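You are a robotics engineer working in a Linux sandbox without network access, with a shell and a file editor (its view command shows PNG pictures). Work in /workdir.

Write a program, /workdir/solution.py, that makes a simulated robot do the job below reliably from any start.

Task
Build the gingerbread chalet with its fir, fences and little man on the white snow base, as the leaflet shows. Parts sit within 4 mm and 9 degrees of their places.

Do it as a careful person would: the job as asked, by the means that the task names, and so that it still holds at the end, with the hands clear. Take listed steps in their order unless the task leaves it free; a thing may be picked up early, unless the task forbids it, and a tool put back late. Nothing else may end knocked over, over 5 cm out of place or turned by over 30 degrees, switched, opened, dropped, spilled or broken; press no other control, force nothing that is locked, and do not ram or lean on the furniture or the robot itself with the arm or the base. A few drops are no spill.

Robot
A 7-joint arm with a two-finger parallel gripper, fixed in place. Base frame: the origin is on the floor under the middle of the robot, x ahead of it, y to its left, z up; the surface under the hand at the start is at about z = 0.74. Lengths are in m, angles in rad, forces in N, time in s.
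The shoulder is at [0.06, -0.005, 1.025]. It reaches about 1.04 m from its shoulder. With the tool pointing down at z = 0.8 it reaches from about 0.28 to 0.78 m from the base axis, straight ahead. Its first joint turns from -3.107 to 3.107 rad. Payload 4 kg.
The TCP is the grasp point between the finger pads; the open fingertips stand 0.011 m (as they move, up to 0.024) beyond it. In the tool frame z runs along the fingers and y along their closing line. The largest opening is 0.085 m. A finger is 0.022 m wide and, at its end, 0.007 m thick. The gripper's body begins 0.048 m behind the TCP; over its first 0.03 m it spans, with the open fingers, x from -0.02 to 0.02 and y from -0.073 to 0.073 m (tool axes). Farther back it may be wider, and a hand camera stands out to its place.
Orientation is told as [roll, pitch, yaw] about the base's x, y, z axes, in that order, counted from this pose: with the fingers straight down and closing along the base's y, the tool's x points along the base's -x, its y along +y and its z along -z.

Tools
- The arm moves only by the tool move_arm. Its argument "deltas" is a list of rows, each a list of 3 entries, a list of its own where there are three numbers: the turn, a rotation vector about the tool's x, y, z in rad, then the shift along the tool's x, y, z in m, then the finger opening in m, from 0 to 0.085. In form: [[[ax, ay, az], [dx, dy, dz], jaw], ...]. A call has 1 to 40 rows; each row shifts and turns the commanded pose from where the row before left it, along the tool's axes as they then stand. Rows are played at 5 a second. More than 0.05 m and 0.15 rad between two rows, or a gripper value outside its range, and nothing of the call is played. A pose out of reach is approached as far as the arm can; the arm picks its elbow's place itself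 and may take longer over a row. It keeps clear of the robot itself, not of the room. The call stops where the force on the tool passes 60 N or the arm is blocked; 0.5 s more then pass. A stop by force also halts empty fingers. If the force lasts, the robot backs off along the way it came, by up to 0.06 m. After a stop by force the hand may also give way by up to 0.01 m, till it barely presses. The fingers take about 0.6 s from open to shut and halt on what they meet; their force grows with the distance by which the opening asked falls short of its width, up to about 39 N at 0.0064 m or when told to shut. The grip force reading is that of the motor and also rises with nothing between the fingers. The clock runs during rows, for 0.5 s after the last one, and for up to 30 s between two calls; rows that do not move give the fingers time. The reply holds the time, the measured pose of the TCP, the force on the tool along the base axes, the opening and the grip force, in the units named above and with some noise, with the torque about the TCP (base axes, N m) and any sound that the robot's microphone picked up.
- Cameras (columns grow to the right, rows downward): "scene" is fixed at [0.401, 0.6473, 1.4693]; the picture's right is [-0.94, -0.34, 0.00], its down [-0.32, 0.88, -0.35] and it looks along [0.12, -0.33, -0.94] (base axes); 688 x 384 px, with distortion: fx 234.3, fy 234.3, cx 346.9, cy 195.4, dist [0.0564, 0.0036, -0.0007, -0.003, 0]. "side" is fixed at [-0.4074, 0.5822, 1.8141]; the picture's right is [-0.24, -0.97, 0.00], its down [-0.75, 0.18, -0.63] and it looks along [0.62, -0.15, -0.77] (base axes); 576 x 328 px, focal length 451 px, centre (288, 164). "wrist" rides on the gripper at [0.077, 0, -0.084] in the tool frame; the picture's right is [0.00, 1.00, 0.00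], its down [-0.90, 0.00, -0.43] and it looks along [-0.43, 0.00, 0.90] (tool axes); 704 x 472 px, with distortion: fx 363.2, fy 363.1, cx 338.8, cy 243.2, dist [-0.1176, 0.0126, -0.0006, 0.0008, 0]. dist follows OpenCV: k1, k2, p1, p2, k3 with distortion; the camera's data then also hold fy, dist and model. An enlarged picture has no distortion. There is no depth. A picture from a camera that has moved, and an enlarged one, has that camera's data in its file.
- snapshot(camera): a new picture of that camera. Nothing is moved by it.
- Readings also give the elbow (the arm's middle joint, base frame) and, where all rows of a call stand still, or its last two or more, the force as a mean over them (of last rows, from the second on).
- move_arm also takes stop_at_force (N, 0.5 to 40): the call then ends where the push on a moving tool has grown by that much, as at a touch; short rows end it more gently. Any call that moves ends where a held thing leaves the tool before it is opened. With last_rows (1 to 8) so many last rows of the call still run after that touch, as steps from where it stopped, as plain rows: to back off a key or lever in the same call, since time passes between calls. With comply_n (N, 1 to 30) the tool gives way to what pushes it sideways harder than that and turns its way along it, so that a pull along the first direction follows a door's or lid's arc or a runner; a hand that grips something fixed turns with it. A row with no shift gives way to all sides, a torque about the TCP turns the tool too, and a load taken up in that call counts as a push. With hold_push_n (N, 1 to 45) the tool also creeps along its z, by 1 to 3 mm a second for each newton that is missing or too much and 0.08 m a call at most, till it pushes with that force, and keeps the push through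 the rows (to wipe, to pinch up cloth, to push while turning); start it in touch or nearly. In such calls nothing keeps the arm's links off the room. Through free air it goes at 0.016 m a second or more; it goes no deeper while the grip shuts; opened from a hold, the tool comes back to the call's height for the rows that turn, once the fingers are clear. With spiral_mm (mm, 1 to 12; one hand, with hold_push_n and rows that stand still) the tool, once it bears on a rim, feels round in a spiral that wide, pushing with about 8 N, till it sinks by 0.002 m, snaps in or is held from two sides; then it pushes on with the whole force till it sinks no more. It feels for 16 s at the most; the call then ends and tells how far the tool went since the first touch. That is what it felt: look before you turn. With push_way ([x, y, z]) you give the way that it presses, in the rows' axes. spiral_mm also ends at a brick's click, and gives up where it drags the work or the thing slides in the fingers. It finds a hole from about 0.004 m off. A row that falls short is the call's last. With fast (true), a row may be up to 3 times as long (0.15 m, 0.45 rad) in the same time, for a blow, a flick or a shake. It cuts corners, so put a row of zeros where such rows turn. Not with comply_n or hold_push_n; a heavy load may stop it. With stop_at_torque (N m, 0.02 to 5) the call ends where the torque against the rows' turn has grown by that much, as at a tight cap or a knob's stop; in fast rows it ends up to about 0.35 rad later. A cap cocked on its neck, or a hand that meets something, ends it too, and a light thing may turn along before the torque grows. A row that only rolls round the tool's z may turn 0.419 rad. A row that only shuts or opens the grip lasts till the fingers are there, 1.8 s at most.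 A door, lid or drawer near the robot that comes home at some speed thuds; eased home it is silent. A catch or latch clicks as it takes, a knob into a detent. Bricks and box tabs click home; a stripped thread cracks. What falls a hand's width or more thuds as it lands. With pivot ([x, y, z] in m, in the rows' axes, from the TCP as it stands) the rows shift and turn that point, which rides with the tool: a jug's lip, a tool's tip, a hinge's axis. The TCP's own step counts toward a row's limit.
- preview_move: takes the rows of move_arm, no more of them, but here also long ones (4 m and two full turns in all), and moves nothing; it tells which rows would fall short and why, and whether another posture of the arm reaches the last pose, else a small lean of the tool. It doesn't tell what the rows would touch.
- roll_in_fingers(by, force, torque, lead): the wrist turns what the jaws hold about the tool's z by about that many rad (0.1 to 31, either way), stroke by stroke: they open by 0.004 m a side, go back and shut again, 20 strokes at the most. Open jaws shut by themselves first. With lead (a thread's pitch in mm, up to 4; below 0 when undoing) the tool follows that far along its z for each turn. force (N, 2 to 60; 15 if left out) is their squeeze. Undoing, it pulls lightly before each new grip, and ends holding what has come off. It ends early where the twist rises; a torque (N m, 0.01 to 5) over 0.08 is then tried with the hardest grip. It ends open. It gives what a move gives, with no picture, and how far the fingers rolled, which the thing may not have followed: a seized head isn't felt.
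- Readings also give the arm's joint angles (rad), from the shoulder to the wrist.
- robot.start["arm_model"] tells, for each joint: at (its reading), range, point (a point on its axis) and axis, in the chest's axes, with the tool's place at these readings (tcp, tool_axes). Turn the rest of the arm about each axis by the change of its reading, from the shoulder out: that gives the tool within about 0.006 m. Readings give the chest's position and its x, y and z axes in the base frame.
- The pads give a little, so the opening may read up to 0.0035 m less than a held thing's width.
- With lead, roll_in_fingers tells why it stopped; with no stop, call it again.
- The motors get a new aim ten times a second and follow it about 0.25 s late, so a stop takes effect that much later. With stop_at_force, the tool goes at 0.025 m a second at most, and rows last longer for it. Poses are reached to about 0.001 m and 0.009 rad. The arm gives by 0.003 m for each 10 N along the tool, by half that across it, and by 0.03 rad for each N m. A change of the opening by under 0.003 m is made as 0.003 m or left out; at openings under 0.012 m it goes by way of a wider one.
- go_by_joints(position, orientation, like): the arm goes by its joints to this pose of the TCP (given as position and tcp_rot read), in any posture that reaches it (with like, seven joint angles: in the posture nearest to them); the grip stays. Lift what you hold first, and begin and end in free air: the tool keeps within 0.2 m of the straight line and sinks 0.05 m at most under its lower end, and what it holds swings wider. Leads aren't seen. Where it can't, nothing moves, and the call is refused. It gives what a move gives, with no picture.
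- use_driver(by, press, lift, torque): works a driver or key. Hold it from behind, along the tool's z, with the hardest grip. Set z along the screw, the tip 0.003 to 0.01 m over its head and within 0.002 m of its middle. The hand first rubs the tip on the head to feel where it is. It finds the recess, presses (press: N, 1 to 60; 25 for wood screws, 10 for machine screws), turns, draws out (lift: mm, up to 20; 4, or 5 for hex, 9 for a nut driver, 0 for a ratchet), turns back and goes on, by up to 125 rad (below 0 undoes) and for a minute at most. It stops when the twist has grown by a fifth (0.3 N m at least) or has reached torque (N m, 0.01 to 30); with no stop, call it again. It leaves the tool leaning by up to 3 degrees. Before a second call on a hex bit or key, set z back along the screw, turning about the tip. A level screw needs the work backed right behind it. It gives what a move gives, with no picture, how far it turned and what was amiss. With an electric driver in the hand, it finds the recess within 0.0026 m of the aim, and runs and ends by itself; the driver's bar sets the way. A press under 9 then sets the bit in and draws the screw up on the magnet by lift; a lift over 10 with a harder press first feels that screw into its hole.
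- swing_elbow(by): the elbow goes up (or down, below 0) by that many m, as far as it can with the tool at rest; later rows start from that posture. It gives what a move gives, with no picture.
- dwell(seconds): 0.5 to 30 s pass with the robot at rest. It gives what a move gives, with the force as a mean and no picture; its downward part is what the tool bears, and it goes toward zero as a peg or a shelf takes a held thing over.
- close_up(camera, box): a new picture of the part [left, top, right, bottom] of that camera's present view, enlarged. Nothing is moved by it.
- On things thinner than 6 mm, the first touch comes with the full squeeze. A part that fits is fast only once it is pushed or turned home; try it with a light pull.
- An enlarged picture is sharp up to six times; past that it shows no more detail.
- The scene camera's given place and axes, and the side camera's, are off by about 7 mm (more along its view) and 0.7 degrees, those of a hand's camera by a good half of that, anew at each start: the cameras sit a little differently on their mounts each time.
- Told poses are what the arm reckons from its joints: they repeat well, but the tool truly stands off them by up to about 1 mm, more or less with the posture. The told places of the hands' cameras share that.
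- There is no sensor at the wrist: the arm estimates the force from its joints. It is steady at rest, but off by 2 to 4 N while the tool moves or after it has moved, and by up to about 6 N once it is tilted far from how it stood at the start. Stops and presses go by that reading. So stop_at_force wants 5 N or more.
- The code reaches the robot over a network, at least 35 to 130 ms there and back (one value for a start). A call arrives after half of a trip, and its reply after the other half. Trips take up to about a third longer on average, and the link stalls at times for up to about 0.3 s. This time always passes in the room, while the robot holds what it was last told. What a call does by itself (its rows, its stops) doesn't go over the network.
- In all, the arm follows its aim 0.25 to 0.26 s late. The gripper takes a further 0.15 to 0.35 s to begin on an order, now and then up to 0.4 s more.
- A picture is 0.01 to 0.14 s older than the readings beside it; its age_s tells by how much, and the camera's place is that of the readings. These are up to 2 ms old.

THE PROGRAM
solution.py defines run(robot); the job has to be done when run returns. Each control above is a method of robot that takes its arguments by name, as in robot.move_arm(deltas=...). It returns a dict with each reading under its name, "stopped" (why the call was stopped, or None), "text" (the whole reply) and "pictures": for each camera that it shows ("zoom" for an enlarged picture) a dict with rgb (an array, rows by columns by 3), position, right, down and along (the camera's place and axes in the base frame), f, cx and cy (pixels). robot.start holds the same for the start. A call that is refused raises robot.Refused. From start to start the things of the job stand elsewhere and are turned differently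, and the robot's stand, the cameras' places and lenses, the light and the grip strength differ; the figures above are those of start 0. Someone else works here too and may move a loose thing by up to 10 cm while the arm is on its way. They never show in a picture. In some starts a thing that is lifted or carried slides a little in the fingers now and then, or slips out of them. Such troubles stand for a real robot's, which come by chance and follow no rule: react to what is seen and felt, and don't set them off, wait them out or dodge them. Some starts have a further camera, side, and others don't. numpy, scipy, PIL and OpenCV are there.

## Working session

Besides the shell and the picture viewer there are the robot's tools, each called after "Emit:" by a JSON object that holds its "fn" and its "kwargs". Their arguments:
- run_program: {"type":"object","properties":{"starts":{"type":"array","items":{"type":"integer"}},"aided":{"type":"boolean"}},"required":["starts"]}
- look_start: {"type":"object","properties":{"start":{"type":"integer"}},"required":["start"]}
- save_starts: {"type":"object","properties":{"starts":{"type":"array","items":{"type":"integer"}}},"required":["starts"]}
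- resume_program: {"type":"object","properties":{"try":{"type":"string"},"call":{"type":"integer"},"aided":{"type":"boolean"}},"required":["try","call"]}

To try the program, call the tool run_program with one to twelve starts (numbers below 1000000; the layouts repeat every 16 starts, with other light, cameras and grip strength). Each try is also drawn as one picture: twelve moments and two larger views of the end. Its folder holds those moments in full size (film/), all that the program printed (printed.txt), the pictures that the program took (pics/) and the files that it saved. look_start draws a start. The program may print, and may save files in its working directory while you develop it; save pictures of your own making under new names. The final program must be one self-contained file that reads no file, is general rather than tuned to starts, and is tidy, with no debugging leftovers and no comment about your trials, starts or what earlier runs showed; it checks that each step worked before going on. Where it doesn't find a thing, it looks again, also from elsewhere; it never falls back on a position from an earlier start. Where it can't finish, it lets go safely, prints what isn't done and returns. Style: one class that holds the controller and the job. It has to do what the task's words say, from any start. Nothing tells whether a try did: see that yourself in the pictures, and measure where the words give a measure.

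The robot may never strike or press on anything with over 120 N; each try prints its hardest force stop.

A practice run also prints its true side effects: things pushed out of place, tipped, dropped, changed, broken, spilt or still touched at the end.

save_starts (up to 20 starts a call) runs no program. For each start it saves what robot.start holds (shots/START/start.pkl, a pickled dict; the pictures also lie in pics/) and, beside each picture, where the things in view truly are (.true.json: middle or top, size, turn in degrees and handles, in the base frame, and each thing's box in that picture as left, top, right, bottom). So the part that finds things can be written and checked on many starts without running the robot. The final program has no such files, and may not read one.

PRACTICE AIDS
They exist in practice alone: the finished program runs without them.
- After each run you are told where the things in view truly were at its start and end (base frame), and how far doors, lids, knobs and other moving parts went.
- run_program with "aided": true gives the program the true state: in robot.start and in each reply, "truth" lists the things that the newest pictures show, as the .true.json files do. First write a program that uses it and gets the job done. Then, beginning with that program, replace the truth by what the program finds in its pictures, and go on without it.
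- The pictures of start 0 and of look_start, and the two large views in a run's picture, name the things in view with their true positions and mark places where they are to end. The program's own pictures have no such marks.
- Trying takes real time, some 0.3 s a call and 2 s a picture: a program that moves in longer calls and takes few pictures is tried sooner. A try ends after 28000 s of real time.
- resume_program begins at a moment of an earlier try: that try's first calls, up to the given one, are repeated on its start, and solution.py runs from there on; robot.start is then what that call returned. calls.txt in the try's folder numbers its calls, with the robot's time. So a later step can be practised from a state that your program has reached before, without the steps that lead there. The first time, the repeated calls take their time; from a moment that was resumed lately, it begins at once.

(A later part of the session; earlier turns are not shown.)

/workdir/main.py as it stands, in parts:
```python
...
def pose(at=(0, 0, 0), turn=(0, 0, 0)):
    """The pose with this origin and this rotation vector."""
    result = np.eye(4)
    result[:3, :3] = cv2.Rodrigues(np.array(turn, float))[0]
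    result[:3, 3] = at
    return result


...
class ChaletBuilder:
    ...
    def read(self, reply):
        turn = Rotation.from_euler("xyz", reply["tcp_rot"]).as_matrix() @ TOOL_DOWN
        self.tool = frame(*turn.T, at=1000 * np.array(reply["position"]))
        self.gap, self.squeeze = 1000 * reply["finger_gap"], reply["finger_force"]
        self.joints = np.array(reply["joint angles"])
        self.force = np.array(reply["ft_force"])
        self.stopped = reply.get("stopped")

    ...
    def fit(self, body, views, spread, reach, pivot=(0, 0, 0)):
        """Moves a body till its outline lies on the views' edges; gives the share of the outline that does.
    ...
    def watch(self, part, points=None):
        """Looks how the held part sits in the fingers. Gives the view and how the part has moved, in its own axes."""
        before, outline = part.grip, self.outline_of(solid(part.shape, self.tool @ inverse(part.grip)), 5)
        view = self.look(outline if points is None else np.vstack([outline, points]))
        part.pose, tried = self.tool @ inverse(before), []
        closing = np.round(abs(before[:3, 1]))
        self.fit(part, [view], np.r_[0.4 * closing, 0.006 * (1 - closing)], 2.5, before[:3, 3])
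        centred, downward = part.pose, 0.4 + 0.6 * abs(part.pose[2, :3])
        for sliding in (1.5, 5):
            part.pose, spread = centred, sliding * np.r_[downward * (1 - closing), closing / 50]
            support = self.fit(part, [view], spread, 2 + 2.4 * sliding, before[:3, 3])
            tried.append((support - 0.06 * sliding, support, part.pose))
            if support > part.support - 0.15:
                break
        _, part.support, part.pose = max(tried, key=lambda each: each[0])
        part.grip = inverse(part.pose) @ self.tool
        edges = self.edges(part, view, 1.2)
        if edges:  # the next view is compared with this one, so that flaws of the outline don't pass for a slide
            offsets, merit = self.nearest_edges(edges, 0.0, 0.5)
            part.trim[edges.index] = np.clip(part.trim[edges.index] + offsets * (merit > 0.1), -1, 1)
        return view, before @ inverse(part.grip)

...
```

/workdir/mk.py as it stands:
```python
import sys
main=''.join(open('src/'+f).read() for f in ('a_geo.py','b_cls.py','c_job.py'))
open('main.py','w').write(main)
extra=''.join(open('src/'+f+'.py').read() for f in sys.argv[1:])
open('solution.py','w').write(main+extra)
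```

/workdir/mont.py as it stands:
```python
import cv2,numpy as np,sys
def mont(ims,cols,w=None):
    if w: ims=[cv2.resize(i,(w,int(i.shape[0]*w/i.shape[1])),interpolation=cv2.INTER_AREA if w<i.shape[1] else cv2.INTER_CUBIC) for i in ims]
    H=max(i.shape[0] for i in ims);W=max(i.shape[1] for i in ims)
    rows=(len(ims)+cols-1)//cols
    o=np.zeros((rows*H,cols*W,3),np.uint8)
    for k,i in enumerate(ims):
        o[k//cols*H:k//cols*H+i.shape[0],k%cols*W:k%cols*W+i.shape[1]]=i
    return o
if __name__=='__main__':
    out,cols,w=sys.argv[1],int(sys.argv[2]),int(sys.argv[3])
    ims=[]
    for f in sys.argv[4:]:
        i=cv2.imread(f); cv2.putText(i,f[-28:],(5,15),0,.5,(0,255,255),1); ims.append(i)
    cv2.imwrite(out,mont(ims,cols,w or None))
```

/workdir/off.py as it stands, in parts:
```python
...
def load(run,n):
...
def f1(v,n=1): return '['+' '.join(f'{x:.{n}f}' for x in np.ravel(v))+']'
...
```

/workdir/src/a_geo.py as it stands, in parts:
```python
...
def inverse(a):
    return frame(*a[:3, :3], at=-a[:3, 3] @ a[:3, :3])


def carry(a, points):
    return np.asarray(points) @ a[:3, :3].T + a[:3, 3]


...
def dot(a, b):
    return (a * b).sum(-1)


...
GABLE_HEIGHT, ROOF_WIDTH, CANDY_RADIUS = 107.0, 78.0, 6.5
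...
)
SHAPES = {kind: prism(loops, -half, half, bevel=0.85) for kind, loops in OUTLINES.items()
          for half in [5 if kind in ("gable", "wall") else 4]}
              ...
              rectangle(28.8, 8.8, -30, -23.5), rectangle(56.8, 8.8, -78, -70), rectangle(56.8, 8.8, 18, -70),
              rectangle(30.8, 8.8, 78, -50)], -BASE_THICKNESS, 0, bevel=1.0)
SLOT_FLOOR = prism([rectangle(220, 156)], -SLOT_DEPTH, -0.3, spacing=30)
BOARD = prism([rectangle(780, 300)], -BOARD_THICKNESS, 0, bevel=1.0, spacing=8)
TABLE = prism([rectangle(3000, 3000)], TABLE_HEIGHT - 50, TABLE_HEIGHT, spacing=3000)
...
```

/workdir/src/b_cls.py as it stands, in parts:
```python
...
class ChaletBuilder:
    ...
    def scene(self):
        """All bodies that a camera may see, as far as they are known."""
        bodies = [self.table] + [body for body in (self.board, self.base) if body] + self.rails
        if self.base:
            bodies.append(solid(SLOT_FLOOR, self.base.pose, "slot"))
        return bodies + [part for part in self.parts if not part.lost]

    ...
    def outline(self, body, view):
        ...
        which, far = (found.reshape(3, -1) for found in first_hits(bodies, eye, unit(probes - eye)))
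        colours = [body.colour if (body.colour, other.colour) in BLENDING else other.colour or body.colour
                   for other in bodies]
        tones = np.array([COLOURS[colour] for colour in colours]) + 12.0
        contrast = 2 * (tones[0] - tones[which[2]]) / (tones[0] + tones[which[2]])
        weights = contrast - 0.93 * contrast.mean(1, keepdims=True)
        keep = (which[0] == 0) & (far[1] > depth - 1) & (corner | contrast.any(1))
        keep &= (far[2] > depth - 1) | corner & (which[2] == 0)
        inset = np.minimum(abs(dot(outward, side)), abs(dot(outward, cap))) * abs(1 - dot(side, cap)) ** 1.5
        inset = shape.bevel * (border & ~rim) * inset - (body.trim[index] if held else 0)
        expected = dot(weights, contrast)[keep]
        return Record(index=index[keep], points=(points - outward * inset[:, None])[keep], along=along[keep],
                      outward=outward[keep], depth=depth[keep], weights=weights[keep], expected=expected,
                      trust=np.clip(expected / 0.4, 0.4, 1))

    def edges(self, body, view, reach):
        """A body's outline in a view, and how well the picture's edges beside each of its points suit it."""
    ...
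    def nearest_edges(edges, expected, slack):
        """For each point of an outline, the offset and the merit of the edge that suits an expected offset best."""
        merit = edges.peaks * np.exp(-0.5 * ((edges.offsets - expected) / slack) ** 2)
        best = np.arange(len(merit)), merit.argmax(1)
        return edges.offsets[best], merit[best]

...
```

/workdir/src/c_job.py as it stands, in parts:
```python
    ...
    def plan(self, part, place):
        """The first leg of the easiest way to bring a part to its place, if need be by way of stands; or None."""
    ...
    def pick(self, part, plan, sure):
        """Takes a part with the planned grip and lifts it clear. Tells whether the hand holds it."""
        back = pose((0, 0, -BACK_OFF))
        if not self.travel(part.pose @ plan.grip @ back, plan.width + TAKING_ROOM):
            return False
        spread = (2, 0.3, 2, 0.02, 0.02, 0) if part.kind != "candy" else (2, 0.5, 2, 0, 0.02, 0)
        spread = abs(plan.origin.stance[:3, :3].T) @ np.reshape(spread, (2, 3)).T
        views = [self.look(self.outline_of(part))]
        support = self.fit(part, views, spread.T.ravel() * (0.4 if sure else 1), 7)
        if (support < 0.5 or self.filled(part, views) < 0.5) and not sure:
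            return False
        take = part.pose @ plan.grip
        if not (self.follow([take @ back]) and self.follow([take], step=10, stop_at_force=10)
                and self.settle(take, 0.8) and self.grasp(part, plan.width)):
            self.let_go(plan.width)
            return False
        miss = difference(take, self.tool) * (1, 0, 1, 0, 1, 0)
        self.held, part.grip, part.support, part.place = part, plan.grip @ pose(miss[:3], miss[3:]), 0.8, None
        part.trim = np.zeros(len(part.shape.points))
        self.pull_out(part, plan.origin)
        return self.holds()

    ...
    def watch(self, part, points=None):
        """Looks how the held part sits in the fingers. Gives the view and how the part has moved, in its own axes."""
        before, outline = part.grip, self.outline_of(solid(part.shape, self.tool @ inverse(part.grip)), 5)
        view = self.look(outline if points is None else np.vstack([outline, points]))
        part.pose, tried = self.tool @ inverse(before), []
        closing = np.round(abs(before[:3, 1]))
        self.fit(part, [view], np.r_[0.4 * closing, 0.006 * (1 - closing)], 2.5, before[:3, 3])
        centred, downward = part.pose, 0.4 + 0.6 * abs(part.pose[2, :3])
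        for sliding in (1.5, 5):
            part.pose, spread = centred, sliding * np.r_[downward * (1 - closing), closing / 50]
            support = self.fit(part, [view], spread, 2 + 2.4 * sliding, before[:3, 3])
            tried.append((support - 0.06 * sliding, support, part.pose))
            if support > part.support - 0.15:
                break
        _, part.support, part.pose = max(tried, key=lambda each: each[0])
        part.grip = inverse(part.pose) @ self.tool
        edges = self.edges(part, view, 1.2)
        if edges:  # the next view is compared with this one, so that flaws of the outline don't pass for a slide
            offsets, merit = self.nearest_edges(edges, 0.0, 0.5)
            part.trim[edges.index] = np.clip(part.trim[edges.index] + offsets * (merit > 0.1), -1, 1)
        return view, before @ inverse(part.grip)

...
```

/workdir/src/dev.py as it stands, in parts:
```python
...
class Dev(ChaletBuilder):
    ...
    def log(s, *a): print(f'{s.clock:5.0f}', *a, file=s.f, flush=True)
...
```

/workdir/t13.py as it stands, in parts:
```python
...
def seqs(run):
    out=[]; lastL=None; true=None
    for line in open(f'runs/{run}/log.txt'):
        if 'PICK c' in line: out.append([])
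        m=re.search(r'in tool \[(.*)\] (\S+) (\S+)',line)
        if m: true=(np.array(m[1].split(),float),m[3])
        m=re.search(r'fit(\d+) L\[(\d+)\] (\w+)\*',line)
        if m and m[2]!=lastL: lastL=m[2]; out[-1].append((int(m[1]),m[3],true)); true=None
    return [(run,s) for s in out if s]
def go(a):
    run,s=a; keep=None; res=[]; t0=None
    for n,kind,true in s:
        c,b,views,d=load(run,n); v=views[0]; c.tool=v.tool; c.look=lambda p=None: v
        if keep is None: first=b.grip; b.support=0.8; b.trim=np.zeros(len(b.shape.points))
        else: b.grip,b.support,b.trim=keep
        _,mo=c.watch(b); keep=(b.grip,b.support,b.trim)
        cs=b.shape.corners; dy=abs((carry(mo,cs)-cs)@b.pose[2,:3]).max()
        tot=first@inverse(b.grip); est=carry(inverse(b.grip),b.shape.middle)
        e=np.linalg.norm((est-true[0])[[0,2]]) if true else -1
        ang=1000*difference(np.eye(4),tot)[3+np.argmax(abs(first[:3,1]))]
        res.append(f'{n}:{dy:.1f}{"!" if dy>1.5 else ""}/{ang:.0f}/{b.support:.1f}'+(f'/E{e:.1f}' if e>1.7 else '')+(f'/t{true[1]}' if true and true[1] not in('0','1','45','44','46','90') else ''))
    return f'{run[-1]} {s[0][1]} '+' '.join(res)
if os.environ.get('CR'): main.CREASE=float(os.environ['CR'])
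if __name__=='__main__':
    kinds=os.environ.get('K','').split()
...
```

View /workdir/v/a.jpg

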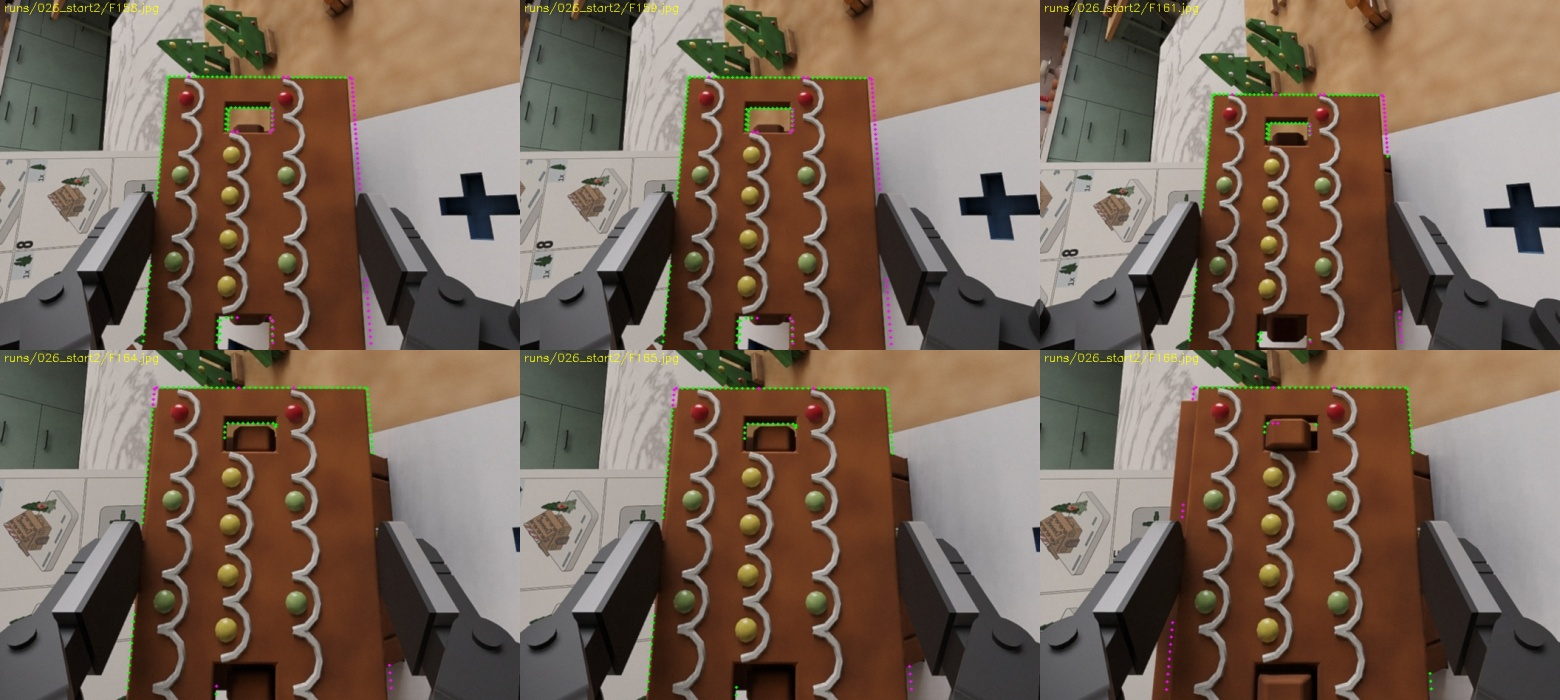

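```bash
cd /workdir; python3 - <<'E'
s=open('src/c_job.py').read()
old=s[s.index("        closing = np.round(abs(before[:3, 1]))"):s.index("        _, part.support, part.pose = max(tried")]
new='''        closing = np.round(abs(before[:3, 1]))
        loose = np.r_[(0.4 + 0.6 * abs(part.pose[2, :3])) * (1 - closing), closing / 50]
        firm = np.r_[0.4 * closing, 0.006 * (1 - closing)]
        self.fit(part, [view], firm + loose * (self.gap > 70) * 2, 3, before[:3, 3])
        centred = part.pose
        for sliding in (1.5, 5):
            part.pose = centred
            support = self.fit(part, [view], sliding * loose, 2 + 2.4 * sliding, before[:3, 3])
            tried.append((support - 0.06 * sliding, support, part.pose))
            if support > part.support - 0.15:
                break
'''
s=s.replace(old,new)
open('src/c_job.py','w').write(s)
E
python3 mk.py dev; export OMP_NUM_THREADS=1; K=roof python3 t13.py 026_start1 026_start2 026_start3; sed -i 's/firm + loose \* (self.gap > 70) \* 2/firm + loose/' main.py; echo; python3 t13.py 026_start1 026_start2 026_start3
```

```text
1 roof 83:1.7!/-17/0.8 87:0.8/-8/0.9 90:0.1/-7/1.0 92:0.3/-13/1.0
1 roof 96:0.1/-1/0.9 98:0.0/-1/1.0 100:0.2/-4/0.9/t89 102:0.0/-4/0.8
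1 roof 106:1.5!/-15/1.0/E1.8 108:0.0/-15/1.0 110:0.5/-24/1.0/t91 112:0.0/-24/1.0
1 roof 116:3.5!/-13/0.7/E4.4 120:0.1/-14/0.7/E4.9 123:1.5/-23/0.7/E3.6 125:0.1/-24/0.6/E3.4
2 roof 132:0.7/-4/1.0 135:0.0/-4/0.9 138:0.1/-5/0.9 140:0.5/-6/0.9
2 roof 144:3.5!/24/1.0 146:0.0/25/1.0 148:2.1!/44/0.9/t91 150:0.1/44/0.9/t91 152:1.3/43/0.9 154:0.1/42/0.9
2 roof 158:2.6!/2/0.7/E2.5 161:0.0/3/0.7/E2.4 164:1.9!/-4/0.8 166:2.4!/16/0.8/E3.7
3 roof 121:0.8/-5/0.8 125:0.1/-7/0.8 129:0.0/-7/0.9 131:0.0/-7/0.9
3 roof 141:0.6/-0/1.0 143:0.0/0/1.0 145:0.4/1/0.9/t91 147:0.6/0/0.9/t91
3 roof 151:3.3!/2/0.7/E4.7 155:0.1/1/0.7/E4.8 158:0.2/3/0.8/E3.9 160:0.1/5/1.0/E4.1

1 gable 10:0.4/-5/0.7 14:0.2/-3/0.6 18:0.9/-21/0.9 20:0.6/-10/0.8
1 gable 24:0.4/-7/0.6 28:0.2/-5/0.9 31:0.4/-1/0.9 33:0.4/-10/0.8
1 wall 37:1.3/22/0.7 40:2.5!/9/0.8 43:0.9/10/0.8 45:1.3/7/0.9 47:0.4/16/1.0 49:0.0/16/1.0
1 wall 53:0.5/5/0.8 56:0.1/5/0.8 59:0.1/5/0.9 61:0.3/3/0.9 63:0.2/6/0.8 65:0.4/3/1.0
1 door 69:0.0/-0/0.0/E1.8 73:0.6/9/0.7 76:0.0/9/0.0/E1.9/t2 79:0.0/9/0.2/t2
1 roof 83:1.7!/-7/0.9/E1.8 87:0.0/-7/0.9 90:0.1/-6/0.9 92:0.3/-12/1.0
1 roof 96:0.1/-1/0.9 98:0.0/-1/1.0 100:0.2/-4/0.9/t89 102:0.0/-3/0.8
1 roof 106:1.5/-14/1.0/E1.8 108:0.0/-14/1.0 110:0.5/-23/1.0/t91 112:0.0/-23/1.0
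1 roof 116:3.2!/-14/0.7/E4.0 120:0.1/-15/0.7/E4.5 123:0.9/-7/0.6/E3.6 125:0.1/-8/0.7/E3.5
1 candy 130:0.2/-3/0.5 134:0.2/-2/0.6 137:0.0/-2/0.5
1 lower_fir 143:0.5/5/0.8 146:0.2/3/0.9 149:0.3/-1/1.0 151:0.1/1/0.9
1 upper_fir 157:0.5/4/1.0 160:0.1/3/1.0 163:0.1/5/0.9 165:0.2/9/1.0 167:0.1/7/1.0/E1.9 169:0.1/4/1.0
1 fence 173:0.4/8/0.8 176:0.2/21/0.9 179:0.5/42/0.6/t2 182:0.1/29/0.9
1 fence 186:0.6/-17/0.9 189:0.2/-29/1.0 192:0.7/-30/0.5/t4 195:0.0/-28/0.6/t4
1 man 199:0.4/-2/0.9 202:0.1/4/1.0 205:0.2/3/0.7 208:0.3/13/0.7
2 gable 10:1.3/16/0.5 14:0.2/18/0.6 17:0.4/23/0.7 19:0.2/24/0.6 21:0.8/10/0.9/t3 25:0.3/13/0.9/t2 28:1.7!/-18/0.9/t4 30:0.0/-19/0.9/t4 33:0.2/-18/0.9 35:0.1/-19/0.8
2 gable 40:0.8/5/0.7 43:0.0/4/0.9 46:0.9/-1/0.9 48:0.5/9/0.9 50:1.0/-11/0.8/t2 54:0.4/-7/0.9/t2 57:0.7/-11/1.0 60:0.3/-15/0.9 64:2.6!/-62/0.9/t4 66:0.1/-62/0.9/t4 69:0.6/-50/1.0 71:1.0/-29/0.9
2 wall 78:0.8/-13/0.9 82:0.0/-13/0.9 85:0.1/-13/1.0 87:0.1/-11/1.0 89:0.4/-19/0.8 91:0.2/-22/1.0
2 wall 95:0.3/5/0.7 98:0.3/1/0.5 101:0.3/0/0.7 103:0.0/0/0.9 105:0.6/7/0.7 108:0.0/7/0.8
2 door 112:0.0/-0/0.0 116:0.3/5/0.4 119:0.0/5/0.0 122:0.0/5/0.5
2 roof 132:0.6/-3/1.0 135:0.0/-4/0.9 138:0.1/-5/0.9 140:0.5/-6/0.9
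2 roof 144:3.4!/25/1.0 146:0.0/25/1.0 148:2.0!/44/0.9/t91 150:0.1/44/0.9/t91 152:1.3/44/0.9 154:0.1/43/0.9
2 roof 158:2.5!/-1/0.7/E2.3 161:0.0/-1/0.7/E2.1 164:1.5/20/0.7/E2.0 166:0.5/15/0.6
2 lower_fir 177:0.8/10/0.7 180:0.1/11/0.9 183:0.2/12/0.9 185:0.1/13/0.9
2 upper_fir 189:0.3/6/0.7 192:0.2/9/1.0 195:0.1/9/0.9 197:0.1/7/1.0 199:0.1/6/0.6 202:0.1/7/1.0
2 fence 206:0.7/-0/0.8 209:0.1/11/0.9 212:0.3/13/0.5 215:0.0/15/0.8
2 fence 219:0.5/6/0.8 222:0.1/19/0.9 225:0.1/25/0.5 228:0.0/27/0.8
2 man 232:0.5/6/0.9 235:0.1/3/0.9 238:0.4/12/0.6 241:0.8/-12/1.0
3 gable 10:1.6!/10/0.7 13:0.2/9/0.8 16:0.7/12/0.9 18:0.8/27/0.8
3 gable 30:0.4/-5/0.6 33:0.1/-5/0.8 36:1.0/9/0.5 39:0.3/13/0.7 43:1.2/30/0.8/t3 45:0.2/33/0.8/E1.8/t3 48:0.6/25/0.8 51:0.4/18/0.7/E1.8
3 wall 59:1.1/-19/0.9 62:0.1/-18/0.9 65:0.0/-17/0.9 67:0.0/-18/1.0 69:0.6/-15/0.4 72:0.3/-8/0.3 75:0.2/-7/0.7 77:0.2/-6/0.7
3 wall 87:0.8/-10/0.9 90:0.2/-11/1.0 93:0.2/-10/1.0 95:0.0/-11/0.9 97:0.6/-16/0.5 99:0.3/-19/1.0
3 door 103:0.0/0/0.0 107:0.4/7/0.6 110:0.0/7/0.0 113:0.0/7/0.0/t2
3 roof 121:0.7/-5/0.8 125:0.1/-7/0.8 129:0.0/-7/0.9 131:0.0/-7/0.9
3 roof 141:0.6/-0/1.0 143:0.0/0/1.0 145:0.4/1/0.9/t91 147:0.6/0/0.9/t91
3 roof 151:4.0!/35/0.7/E3.2 155:0.0/35/0.8/E3.4 158:1.8!/19/0.9/E2.3 160:0.1/20/0.9/E2.4
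3 candy 171:1.1/7/1.0 174:0.1/7/0.8 177:0.1/8/0.9
3 lower_fir 183:1.1/12/0.7 186:0.1/12/0.9 189:0.9/26/0.9 191:0.5/35/0.9
3 upper_fir 195:0.4/1/0.9 198:0.0/1/1.0 201:0.1/2/0.9 203:0.2/-4/1.0 205:0.2/-2/1.0 207:0.1/-3/0.9
3 fence 211:0.6/6/0.9 214:0.1/20/0.9 217:0.3/30/0.8 220:0.0/31/0.8
3 fence 224:0.4/-6/0.7 227:0.2/7/0.9 230:0.1/14/0.5 233:0.1/13/0.8
3 man 237:0.3/0/0.6 241:0.2/1/1.0 244:0.6/11/0.6 247:0.1/9/0.6
```

```bash
cd /workdir; python3 mk.py dev; cat > t14.py <<'E'
from off import *
import re
kind=sys.argv[1]
for run in sys.argv[2:]:
  lastL=None
  for line in open(f'runs/{run}/log.txt'):
    m=re.search(r'fit(\d+) L\[([\d, ]+)\] (\w+)(\*?) ',line)
    if not m or m[2]==lastL or m[3]!=kind: continue
    lastL=m[2]
    c,b,views,d=load(run,int(m[1])); 
    sp=np.array(d['spread'],float)
    sup=c.fit(b,views,sp if not m[4] else (1,1,.3,.01,.01,.01),max(4,d['reach']),d['pivot'])
    v=views[-1]; e=c.edges(b,v,2.5)
    off,mer=c.nearest_edges(e,0,1.2); nrm=b.shape.faces[0][e.index]; P=b.shape.points[e.index]; out=[]
    hole=(abs(P[:,0])<50)&(abs(P[:,1]-43)<11)
    for h in (0,1):
      for nm,n in (('L',(-1,0)),('R',(1,0)),('B',(0,-1)),('T',(0,1))):
        for z in (-1,1):
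          k=(nrm[:,:2]@n>.9)&(hole==h)&(mer>.1)&(P[:,2]*z>3.9)
          if k.sum()>4: out.append(f'{nm.lower() if h else nm}{"+" if z>0 else "-"}:{np.median(off[k]):.1f}')
    print(run[-1],m[1],m[4],f'{sup:.2f}',f1(carry(inverse(b.pose),v.pose[:3,3]),0),*out)
E
python3 t14.py roof 026_start1 026_start2 026_start3 | cut -c1-150
```

```text
1 82  0.67 [97 184 2] R-:-0.2 R+:-0.0 T-:-0.1 T+:-0.1
1 83 * 0.84 [90 130 1] R-:-0.2 R+:-0.2 T-:-0.1 T+:-0.1
1 87 * 0.87 [89 129 1] R-:-0.2 R+:-0.3 T-:-0.1 T+:-0.4
1 90 * 0.92 [89 129 1] R-:-0.1 R+:-0.2 T-:-0.0 T+:-0.3
1 92 * 0.78 [89 130 1] R-:-0.3 R+:-0.1 T-:-0.0 T+:-0.2
1 94  0.82 [79 73 169] L+:-0.0 R-:-0.0 B+:-0.0 T+:0.0
1 95  0.76 [71 200 2] T-:-0.1 T+:-0.1
1 96 * 0.75 [74 144 1] R-:-0.0 R+:-0.2 T-:-0.5 T+:0.0
1 98 * 0.78 [74 144 1] R-:-0.1 R+:-0.1 T-:-0.4 T+:-0.1
1 100 * 0.87 [74 145 2] R-:0.1 R+:0.3 T-:-0.0 T+:-0.4
1 102 * 0.83 [74 145 1] R-:0.0 R+:0.0 T-:-0.1 T+:-0.3
1 104  0.88 [-87 184 86] L-:-0.0 R+:-0.0 T-:-0.0
1 105  0.46 [-152 116 -2] L-:0.5 L+:0.0 T-:-0.0 T+:-0.0
1 106 * 0.97 [-118 73 -1] L-:-0.1 L+:-0.2
1 108 * 0.97 [-119 72 -1] L-:-0.2 L+:-0.2
1 110 * 0.98 [-119 71 -2] L-:-0.1 L+:-0.3
1 112 * 0.98 [-119 71 -2] L-:-0.1 L+:-0.2
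1 114  0.98 [-145 137 73] L-:-0.0 B+:-0.0 T-:0.0
1 115  0.87 [-36 37 163] B+:-0.0 T+:-0.0 l-:0.1 r+:-0.5
1 116 * 0.49 [-2 37 121] R+:-0.0 B+:-1.9 T+:-0.1 l-:-0.0 r-:-0.4 b-:-0.3 b+:0.5 t-:0.9 t+:1.1
1 120 * 0.64 [1 36 122] R+:0.0 B+:-1.7 T+:-0.0 l-:0.1 r-:-1.4 b-:-0.4 t-:1.0 t+:1.1
1 123 * 0.62 [2 36 122] R+:0.0 B+:-1.0 T+:-0.0 l-:0.2
1 125 * 0.61 [2 36 122] R+:-0.0 B+:-0.0
1 128  0.92 [-65 217 29] L-:0.0 R+:-0.1 B+:0.0 T-:-0.1
2 125  0.39 [-99 183 -2] L-:-0.1 L+:-0.2 T-:-0.0 T+:0.0
2 126  0.81 [93 186 -82] L-:-0.0 R+:-0.0 T+:0.0
2 127  0.57 [108 184 55] L+:-0.2 B+:-0.1 T-:-0.0
2 129  0.60 [119 183 -16] L-:-0.2 R+:0.0 T+:-0.0
2 131  0.64 [-98 183 -3] L-:0.4 L+:0.1 T-:0.3 T+:0.1
2 132 * 0.97 [-90 129 -2] L-:-0.1 L+:-0.1 T-:-0.1 T+:-0.3
2 135 * 0.91 [-90 129 -2] L-:-0.1 L+:-0.1 T-:-0.1 T+:-0.4
2 138 * 0.89 [-90 129 -2] L-:-0.0 L+:-0.0 T-:-0.0 T+:-0.4
2 140 * 0.94 [-90 128 -4] L-:-0.0 L+:-0.0 T-:-0.1 T+:-0.3
2 142  0.78 [-82 77 168] L-:-0.0 R+:0.0 B+:-0.0 T+:-0.0
2 143  0.63 [-152 115 -2] L-:-0.2 L+:0.0 T-:0.1 T+:0.0
2 144 * 0.26 [-117 73 -2] L-:-0.0 L+:-0.6
2 146 * 1.00 [-118 76 -2] L-:-0.1 L+:-0.2
2 148 * 0.74 [-119 76 -4] L-:-0.1 L+:-0.2
2 150 * 0.94 [-119 78 -3] L-:-0.1 L+:-0.2
2 152 * 0.94 [-120 78 -4] L-:-0.1 L+:-0.2
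2 154 * 0.94 [-120 78 -3] L-:-0.1 L+:-0.1
2 156  0.75 [-144 148 59] L-:0.0 B+:-0.0 T-:-0.0
2 157  0.93 [-35 35 163] B+:-0.2 T+:-0.2 l-:-0.1 r+:-0.2
2 158 * 0.49 [-0 36 120] R+:-0.0 B+:-0.0 T+:-1.8 l-:-0.0 b-:1.3 t-:-0.9 t+:-0.6
2 161 * 0.61 [-1 37 120] R+:-0.0 B+:-1.7 T+:0.0 l-:-0.0 b-:-0.5 b+:0.4
2 164 * 0.62 [0 37 120] R+:-0.1 B+:-0.8 T+:0.0 l-:-0.0 b-:0.7
2 166 * 0.54 [-0 36 120] R+:-0.0 B+:0.0
2 169  0.85 [78 208 37] L+:0.1 R-:0.0 B+:-0.0
3 120  0.74 [-78 202 -1] T-:-0.0 T+:-0.0
3 121 * 0.64 [-77 147 -2] L-:-0.1 L+:-0.1 T-:-0.5 T+:-0.0
3 125 * 0.86 [-78 146 -2] L-:0.0 L+:-0.0 T-:-0.0 T+:-0.3
3 129 * 0.79 [-78 146 -1] L-:-0.0 L+:0.3 T-:-0.1 T+:-0.2
3 131 * 0.93 [-78 146 -2] L-:0.1 L+:0.0 T-:-0.1 T+:-0.3
3 133  0.62 [-102 189 58] L-:0.0 R+:-0.0 B+:-0.0
3 134  0.77 [109 103 144] L+:-0.1 B+:0.0 T-:-1.5
3 136  0.43 [156 118 0] R-:0.1 R+:0.5 T-:-0.2 T+:-0.1
3 137  0.63 [108 185 60] L+:-0.1 R-:1.1 T-:-0.0
3 138  0.76 [-52 185 112] L+:0.0 R+:0.1 T-:0.0 l-:0.0 r+:-0.2 b+:-0.4 t-:-0.0
3 140  0.52 [156 117 1] R-:0.5 R+:0.1 T-:-0.1 T+:-0.1
3 141 * 0.90 [121 75 1] R-:-0.0 R+:-0.1
3 143 * 0.90 [122 75 1] R-:-0.1 R+:-0.1
3 145 * 0.85 [121 75 -0] R-:-0.1 R+:-0.0
3 147 * 0.83 [122 75 0] R-:-0.1 R+:-0.1
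3 149  0.83 [145 -65 -67] R+:0.0 B+:-0.0 T-:-0.0
3 150  0.88 [38 39 167] B+:-0.2 T+:-0.1 l+:-0.3 r-:0.2
3 151 * 0.57 [1 40 124] L+:0.1 B+:-2.1 T+:-0.0 r-:0.1 b-:-0.8 b+:0.0 t-:1.1 t+:1.4
3 155 * 0.70 [-2 39 125] L+:-0.0 B+:-1.9 T+:-0.0 r-:-0.0 b-:-0.5 b+:0.3
3 158 * 0.85 [0 39 126] L+:0.0 B+:-0.1 T+:-0.0 r-:0.1
3 160 * 0.61 [-1 39 125] L+:-0.0 B+:-0.0
3 163  0.74 [-76 210 33] L-:0.0 R+:-0.4 B+:0.0 T-:-0.5
```

```bash
cd /workdir; python3 - <<'E'
s=open('src/b_cls.py').read()
old=s[s.index("        inset = np.minimum(abs(dot(outward, side))"):s.index("        expected = dot(weights, contrast)[keep]")]
new='''        rounding = np.maximum(dot(outward, side + cap) / (1 + dot(side, cap)) - 1, 0)
        inset = shape.bevel * rounding * (border & ~rim) - (body.trim[index] if held else 0)
'''
s=s.replace(old,new)
open('src/b_cls.py','w').write(s)
E
python3 mk.py dev; cat > t15.py <<'E'
from off import *
import re,collections
from multiprocessing import Pool
jobs=[]
for run in sys.argv[1:]:
  lastL=None
  for line in open(f'runs/{run}/log.txt'):
    m=re.search(r'fit(\d+) L\[([\d, ]+)\] (\w+)(\*?) (\S+)/',line)
    if m and m[2]!=lastL and ',' in m[2] and m[3] not in('board','candy') and float(m[5])>.5: jobs.append((run,int(m[1]),m[3]))
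    if m: lastL=m[2]
RS=(0.5,1,1.5,2,2.5,3)
def go(a):
    c,b,views,d=load(a[0],a[1]); out=[]; p0=b.pose
    for r in RS:
        b.shape.bevel=r; b.pose=p0; c.fit(b,views,(3,3,3,.04,.04,.04),5,b.shape.middle)
        es=[e for e in (c.edges(b,v,1.2) for v in views) if e]
        om=[c.nearest_edges(e,0,.5) for e in es]; off=np.concatenate([o for o,m in om]); mer=np.concatenate([m for o,m in om])
        out.append((np.average(off,weights=mer),np.average(abs(off),weights=mer)))
    return a[2],np.array(out)
if __name__=='__main__':
    R=collections.defaultdict(list)
    with Pool(2) as p:
        for k,o in p.imap(go,jobs): R[k].append(o)
    for k,o in R.items(): o=np.array(o).mean(0); print(k,len(R[k]),f1(o[:,0],2),f1(o[:,1],3))
E
export OMP_NUM_THREADS=1; python3 t15.py 026_start1 026_start2 026_start3
```

```text
lower_fir 1 [-0.04 -0.01 -0.01 0.00 0.04 0.06] [0.155 0.153 0.150 0.146 0.164 0.172]
man 2 [-0.02 0.02 0.05 0.04 0.03 0.03] [0.141 0.138 0.162 0.170 0.167 0.168]
roof 3 [-0.04 -0.02 0.00 0.02 0.02 0.01] [0.108 0.097 0.107 0.126 0.134 0.121]
gable 2 [-0.08 -0.05 0.00 0.04 0.06 0.06] [0.204 0.166 0.135 0.138 0.170 0.193]
door 1 [0.05 0.06 0.06 0.07 0.07 0.07] [0.080 0.084 0.085 0.095 0.093 0.095]
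```

```bash
cd /workdir; sed -i 's/bevel=0.85) for kind/bevel=1.5) for kind/; s/-BASE_THICKNESS, 0, bevel=1.0)/-BASE_THICKNESS, 0, bevel=1.5)/; s/-BOARD_THICKNESS, 0, bevel=1.0,/-BOARD_THICKNESS, 0, bevel=1.5,/' src/a_geo.py; python3 mk.py dev; python3 - <<'E'
import json,glob
f=glob.glob('shots/0/**/*scene.true.json',recursive=True)[0]
d=json.load(open(f)); d=d['things'] if isinstance(d,dict) and 'things' in d else d
for t in d: print({k:v for k,v in t.items() if k not in('box',)})
E
grep -B2 -A0 -E "fit(116|120|123|125) " runs/026_start1/log.txt | grep TRUE;  grep -B1 -E "fit(151|155|158|160) " runs/026_start3/log.txt | grep TRUE
```

```text
{'name': 'snow base', 'centre': [0.442, 0.343, 0.765], 'size': [0.24, 0.18, 0.026], 'yaw': -45.0, 'tilt': 0, 'foot_top_z': [0.752, 0.778]}
{'name': 'gingerbread gable', 'centre': [0.322, 0.506, 0.805], 'size': [0.09, 0.01, 0.107], 'yaw': -45.0, 'tilt': 0, 'foot_top_z': [0.752, 0.859]}
{'name': 'gingerbread wall', 'centre': [0.244, 0.428, 0.781], 'size': [0.068, 0.01, 0.058], 'yaw': -45.0, 'tilt': 0, 'foot_top_z': [0.752, 0.81]}
{'name': 'gingerbread roof', 'centre': [0.223, 0.576, 0.791], 'size': [0.116, 0.078, 0.008], 'yaw': -45.0, 'tilt': 90, 'foot_top_z': [0.752, 0.83]}
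{'name': 'white chocolate fence', 'centre': [0.619, 0.095, 0.772], 'size': [0.056, 0.008, 0.04], 'yaw': -45.0, 'tilt': 0, 'foot_top_z': [0.752, 0.792]}
{'name': 'gingerbread gable', 'centre': [0.361, 0.544, 0.805], 'size': [0.09, 0.01, 0.107], 'yaw': -45.0, 'tilt': 0, 'foot_top_z': [0.752, 0.859]}
{'name': 'gingerbread wall', 'centre': [0.283, 0.467, 0.781], 'size': [0.068, 0.01, 0.058], 'yaw': -45.0, 'tilt': 0, 'foot_top_z': [0.752, 0.81]}
{'name': 'gingerbread roof', 'centre': [0.265, 0.619, 0.791], 'size': [0.116, 0.078, 0.008], 'yaw': -45.0, 'tilt': 90, 'foot_top_z': [0.752, 0.83]}
{'name': 'white chocolate fence', 'centre': [0.658, 0.134, 0.772], 'size': [0.056, 0.008, 0.04], 'yaw': -45.0, 'tilt': 0, 'foot_top_z': [0.752, 0.792]}
{'name': 'candy stick', 'centre': [0.173, 0.527, 0.766], 'size': [0.013, 0.013, 0.11], 'yaw': -116.0, 'tilt': 90, 'foot_top_z': [0.76, 0.773]}
{'name': 'chocolate door', 'centre': [0.697, 0.173, 0.779], 'size': [0.028, 0.008, 0.054], 'yaw': -45.0, 'tilt': 0, 'foot_top_z': [0.752, 0.806]}
{'name': 'fir half with a split top', 'centre': [0.594, 0.233, 0.79], 'size': [0.062, 0.008, 0.076], 'yaw': -45.0, 'tilt': 0, 'foot_top_z': [0.752, 0.828]}
{'name': 'fir half with a split foot', 'centre': [0.633, 0.272, 0.799], 'size': [0.062, 0.008, 0.094], 'yaw': -45.0, 'tilt': 0, 'foot_top_z': [0.752, 0.846]}
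{'name': 'gingerbread man', 'centre': [0.534, 0.173, 0.787], 'size': [0.048, 0.008, 0.07], 'yaw': -45.0, 'tilt': 0, 'foot_top_z': [0.752, 0.822]}
{'name': 'chalet board', 'centre': [0.435, 0.336, 0.752], 'size': [0.78, 0.3, 0.025], 'yaw': -45.0, 'tilt': 0, 'foot_top_z': [0.74, 0.765]}
  706    TRUE held off [0.0 -0.0 0.5] in tool [-1.8 0.0 14.0] 46.0 45
  708    TRUE held off [0.4 0.5 2.5] in tool [-0.9 0.4 13.8] 46.0 45
  712    TRUE held off [-0.1 0.8 2.4] in tool [-1.5 0.1 13.7] 46.0 45
  713    TRUE held off [-0.3 -0.2 2.0] in tool [-1.9 0.5 13.7] 46.0 45
 1122    TRUE held off [0.6 -0.2 0.5] in tool [-2.7 -0.2 13.2] -39.0 45
 1123    TRUE held off [0.5 0.6 1.8] in tool [-2.5 -0.4 13.1] -39.0 46
 1128    TRUE held off [-0.0 1.1 1.3] in tool [-2.5 0.0 13.9] -39.0 46
 1129    TRUE held off [0.4 0.1 1.0] in tool [-2.9 0.2 13.6] -39.0 45
```

```bash
cd /workdir; python3 - <<'E'
s=open('src/c_job.py').read()
s=s.replace("""        self.fit(part, [view], firm + loose * (self.gap > 70) * 2, 3, before[:3, 3])
""","""        self.fit(part, [view], np.r_[0.4 * closing, 0.006 * (1 - closing)], 2.5, before[:3, 3])
""").replace("""        firm = np.r_[0.4 * closing, 0.006 * (1 - closing)]
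""","")
s=s.replace("""        part.trim = np.zeros(len(part.shape.points))
""","""        pressed = (part.shape.points - part.shape.middle) @ plan.grip[:3, 1] * (part.shape.faces[0] @ plan.grip[:3, 1])
        part.trim = -0.023 * pressed * (plan.width == ROOF_WIDTH)  # a roof gives across its width
""")
open('src/c_job.py','w').write(s)
s=open('t13.py').read()
s=s.replace("b.trim=np.zeros(len(b.shape.points))","b.trim=-0.023*((b.shape.points-b.shape.middle)@b.grip[:3,1])*(b.shape.faces[0]@b.grip[:3,1])*(v.gap>70)")
open('t13.py','w').write(s)
E
python3 mk.py dev; export OMP_NUM_THREADS=1; python3 t13.py 026_start1 026_start2 026_start3 | grep -E "roof|!"
```

```text
1 roof 83:1.4/-5/0.9/E1.8 87:0.0/-5/0.9 90:0.1/-5/0.9 92:0.3/-11/1.0
1 roof 96:0.1/-1/1.0 98:0.0/-1/1.0 100:0.1/-3/0.9/t89 102:0.0/-2/0.8
1 roof 106:1.4/-16/1.0/E1.7 108:0.0/-16/1.0 110:0.5/-24/1.0/t91 112:0.0/-24/1.0
1 roof 116:0.6/-7/0.9 120:0.1/-9/1.0 123:0.5/-4/0.8 125:0.1/-6/0.8
2 gable 10:1.2/14/0.5 14:0.3/15/0.7 17:0.4/20/0.8 19:1.1/42/0.8 21:1.5/18/0.8/t3 25:0.3/21/0.9/t2 28:1.6!/-9/0.8/t4 30:0.1/-8/0.9/t4 33:0.2/-10/0.8 35:0.1/-11/0.7
2 gable 40:0.8/4/0.7 43:0.1/4/0.9 46:0.8/-1/0.9 48:0.4/8/0.9 50:1.0/-11/0.8/t2 54:0.3/-7/0.9/t2 57:0.7/-11/1.0 60:0.3/-16/0.9 64:2.9!/-65/0.9/t4 66:0.1/-65/1.0/t4 69:0.6/-52/1.0 71:0.9/-31/1.0
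2 roof 132:0.6/-4/1.0 135:0.0/-4/0.9 138:0.1/-6/1.0 140:0.5/-7/0.9
2 roof 144:3.3!/23/1.0 146:0.0/23/1.0 148:2.0!/43/0.9/t91 150:0.1/44/0.9/t91 152:1.3/43/0.9 154:0.1/43/0.9
2 roof 158:0.7/3/0.8 161:0.1/4/0.9 164:1.0/15/0.7 166:0.3/13/0.6
3 roof 121:0.8/-6/0.8 125:0.1/-7/0.6 129:0.0/-8/0.9 131:0.0/-8/0.9
3 roof 141:0.5/0/1.0 143:0.0/1/1.0 145:0.2/2/1.0/t91 147:0.1/2/1.0/t91
3 roof 151:1.0/3/0.8 155:0.0/3/1.0 158:0.1/5/0.6 160:0.0/6/0.9
3 upper_fir 195:1.7!/-20/0.8/E2.0 198:0.1/-22/0.8/E2.0 201:0.0/-21/0.8/E2.6 203:0.2/-27/0.8/E2.3 205:0.1/-24/0.9/E1.9 207:0.0/-26/0.8/E2.4
```

```bash
cd /workdir; sed -i 's|rounding = np.maximum(dot(outward, side + cap) / (1 + dot(side, cap)) - 1, 0)|rounding = np.clip(dot(outward, side + cap) / (1 + dot(side, cap)) - 1, 0, 0.38)|' src/b_cls.py; python3 mk.py dev; export OMP_NUM_THREADS=1; python3 t13.py 026_start1 026_start2 026_start3 | grep -E "fir|fence|man|wall"; grep -E "candy" runs/026_start2/log.txt | head -20 | cut -c1-140; grep -A14 "PUT c.* candy" runs/026_start1/log.txt | cut -c1-140;  grep -A8 "TRUE new candy" runs/026_start[13]/log.txt | cut -c1-140
```

```text
1 wall 37:0.9/18/0.7 40:0.1/17/0.6 43:1.2/22/0.9 45:1.4/19/0.9 47:0.3/25/1.0 49:0.0/26/1.0
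1 wall 53:0.2/4/0.8 56:0.1/4/0.8 59:0.0/4/0.9 61:0.3/2/0.9 63:0.2/5/0.8 65:0.3/3/0.9
1 lower_fir 143:0.5/6/0.9 146:0.1/5/0.9 149:0.3/2/1.0 151:0.1/3/0.9
1 upper_fir 157:0.7/4/0.9 160:0.0/4/0.9 163:0.0/4/1.0 165:0.2/7/1.0 167:0.1/5/1.0/E2.0 169:0.1/2/1.0
1 fence 173:0.1/11/0.8 176:0.1/23/0.9 179:0.6/39/0.5/t2 182:0.1/30/0.8
1 fence 186:0.5/-21/0.9 189:0.1/-32/1.0 192:0.6/-34/0.4/t4 195:0.0/-34/0.6/t4
1 man 199:0.3/1/0.9 202:0.1/6/1.0 205:0.2/6/0.6 208:0.3/15/0.7
2 wall 78:0.6/-14/0.9 82:0.0/-13/0.9 85:0.0/-13/1.0 87:0.0/-12/1.0 89:0.4/-20/0.8 91:0.2/-22/1.0
2 wall 95:0.2/-0/0.7 98:0.2/-1/0.7 101:0.2/-1/0.7 103:0.0/-1/0.9 105:0.5/7/0.6 108:0.0/7/0.8
2 lower_fir 177:0.8/11/0.7 180:0.1/12/0.9 183:0.2/11/0.9 185:0.0/11/0.9
2 upper_fir 189:0.2/7/0.7 192:0.2/11/1.0 195:0.1/11/0.9 197:0.1/9/1.0 199:0.1/9/0.6 202:0.1/9/1.0
2 fence 206:0.3/3/0.8 209:0.1/15/0.9 212:0.2/11/0.5 215:0.0/12/0.7
2 fence 219:0.2/9/0.8 222:0.1/22/0.9 225:0.1/24/0.5 228:0.0/26/0.8
2 man 232:0.4/2/0.9 235:0.1/-1/0.9 238:0.6/19/0.9 241:0.8/-4/0.9
3 wall 59:1.2/-18/0.9 62:0.1/-18/0.9 65:0.0/-17/0.9 67:0.0/-17/0.9 69:0.5/-15/0.4 72:0.2/-15/0.4 75:0.3/-15/0.9 77:0.2/-9/0.8
3 wall 87:0.7/-7/1.0 90:0.1/-8/1.0 93:0.1/-7/1.0 95:0.1/-8/0.9 97:0.5/-21/0.6 99:0.0/-21/0.6
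3 lower_fir 183:1.1/13/0.8 186:0.1/13/0.9 189:0.7/24/0.9 191:0.5/32/0.8
3 upper_fir 195:0.3/-1/0.9 198:0.1/-2/0.9 201:0.1/-1/0.9 203:0.2/-7/1.0 205:0.2/-5/0.9 207:0.1/-6/0.9
3 fence 211:0.3/11/0.9 214:0.1/24/0.9 217:0.2/34/0.8 220:0.0/34/0.8
3 fence 224:0.1/-1/0.7 227:0.2/11/0.9 230:0.1/15/0.5 233:0.1/15/0.7
3 man 237:0.2/-3/0.6 241:0.3/-2/0.9 244:0.6/9/0.8 247:1.0/-26/0.8
  740 PICK c467 candy [0 23 0] [0.00 -1.00 0.00] [0.00 0.00 -1.00] cost 0.20 True real 782
  752 fit170 L[84] candy 0.27/72 [0.72 0.00 0.00][-0 1 0]
  754 fit171 L[85] candy 0.20/72 [0.77 0.35 0.25][-5 2 -0]
  761 fit172 L[85, 86] candy 0.28/144 [0.73 -0.30 -0.41][1 1 -0]
  761 fit173 L[85, 86] candy 0.32/141 [0.61 0.45 5.54][48 2 0]
  771 fit174 L[85, 86, 87] candy 0.34/216 [0.79 -0.15 0.40][-1 2 -0]
  771 fit175 L[85, 86, 87] candy 0.40/216 [0.81 -0.25 6.62][-1 1 0]
  771 FIND c484 candy False 0.00 [0.00 0.00 0.00][0 0 0]
  771 BRING c484 candy False
  744 PUT c432 candy True
  752    TRUE held off [-0.3 -0.8 -0.4] in tool [0.4 -0.3 23.2] 142.0 90
  752 fit130 L[69] candy* 0.43/54 [0.02 0.00 0.00][-0 -0 0]
  752 fit131 L[69] candy* 0.53/54 [0.00 0.02 0.10][-3 -0 0]
  752 fit132 L[69] candy* 0.70/54 [0.00 -1.19 0.29][-0 0 0]
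  752  watch [0.02 0.02 0.10][-3 -0 0] F [-1.0 0.5 0.9] 12.9/3.1
  752 fit133 L[69] base 0.97/451 [-0.62 -0.14 0.04][-0 -0 4]
  754    TRUE held off [0.7 -0.2 -0.6] in tool [0.4 0.7 22.6] 144.0 90
  754 fit134 L[70] candy* 0.63/53 [0.07 0.00 -0.00][0 1 0]
  754 fit135 L[70] candy* 0.58/53 [0.00 -0.23 0.02][1 0 0]
  754  watch [0.07 -0.23 0.02][1 1 0] F [-0.5 -0.2 1.0] 12.9/3.2
  754 fit136 L[70] base 0.95/420 [-0.14 0.20 -0.12][-0 0 1]
  756    TRUE held off [0.2 -0.1 -0.4] in tool [0.3 0.3 22.7] 142.0 90
  756 fit137 L[71] candy* 0.70/53 [0.04 0.00 -0.00][-0 2 0]
  756 fit138 L[71] candy* 0.51/53 [0.00 -0.04 -0.02][1 0 0]
runs/026_start1/log.txt:  764    TRUE new candy stick [582 375 880] 136.0 90
runs/026_start1/log.txt-  764 fit139 L[72] candy 0.43/71 [-1.13 -1.09 -0.42][-2 4 0]
runs/026_start1/log.txt-  764   filled 0.91
runs/026_start1/log.txt-  769  mv c450 False [581.5 383.6 967.4] err [6.0 38.7 -4.8][-267 198 -2119] F [0.4 -0.5 1.2] gap 85.1 0.1 {}
runs/026_start1/log.txt-  791 fit140 L[72, 73] candy 0.61/109 [0.93 -3.98 0.34][1 6 -0]
runs/026_start1/log.txt-  791   filled 0.97
runs/026_start1/log.txt-  791 fit141 L[72, 73] candy 0.58/107 [0.94 -4.04 0.36][0 6 -0]
runs/026_start1/log.txt-  791   filled 0.98
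runs/026_start1/log.txt-  791 FIND c456 candy True 1.03 [0.93 -3.98 0.34][1 6 -0]
--
runs/026_start3/log.txt: 1218    TRUE new candy stick [579 372 880] -130.0 90
runs/026_start3/log.txt- 1218 fit179 L[98] candy 0.70/72 [0.32 -0.70 -1.87][-8 0 0]
runs/026_start3/log.txt- 1218   filled 0.97
runs/026_start3/log.txt- 1222 fit180 L[98, 99] candy 0.90/134 [0.51 -4.24 -0.55][-1 0 -0]
runs/026_start3/log.txt- 1222   filled 0.99
runs/026_start3/log.txt- 1222 fit181 L[98, 99] candy 0.89/115 [0.42 -4.50 -0.45][-5 -1 -0]
runs/026_start3/log.txt- 1222   filled 0.98
runs/026_start3/log.txt- 1222 FIND c853 candy True 1.08 [0.51 -4.24 -0.55][-1 0 -0]
runs/026_start3/log.txt- 1222 BRING c853 candy False
```

```bash
cd /workdir; python3 mont.py v/a.jpg 3 520 runs/026_start2/F17[014].jpg runs/026_start1/F13[049].jpg; grep -n "Error\|c450" -B3 -A1 runs/026_start1/log.txt | head; sed -n '448,454p' runs/026_start1/calls.txt | cut -c1-260
```

```text
391-  764    TRUE new candy stick [582 375 880] 136.0 90
392-  764 fit139 L[72] candy 0.43/71 [-1.13 -1.09 -0.42][-2 4 0]
393-  764   filled 0.91
394:  769  mv c450 False [581.5 383.6 967.4] err [6.0 38.7 -4.8][-267 198 -2119] F [0.4 -0.5 1.2] gap 85.1 0.1 {}
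395-  791 fit140 L[72, 73] candy 0.61/109 [0.93 -3.98 0.34][1 6 -0]
448 764.4 s close_up
449 765.4 s move_arm
450 769.1 s move_arm
451 770.0 s move_arm
452 785.0 s go_by_joints
453 789.1 s move_arm
454 790.0 s go_by_joints
```

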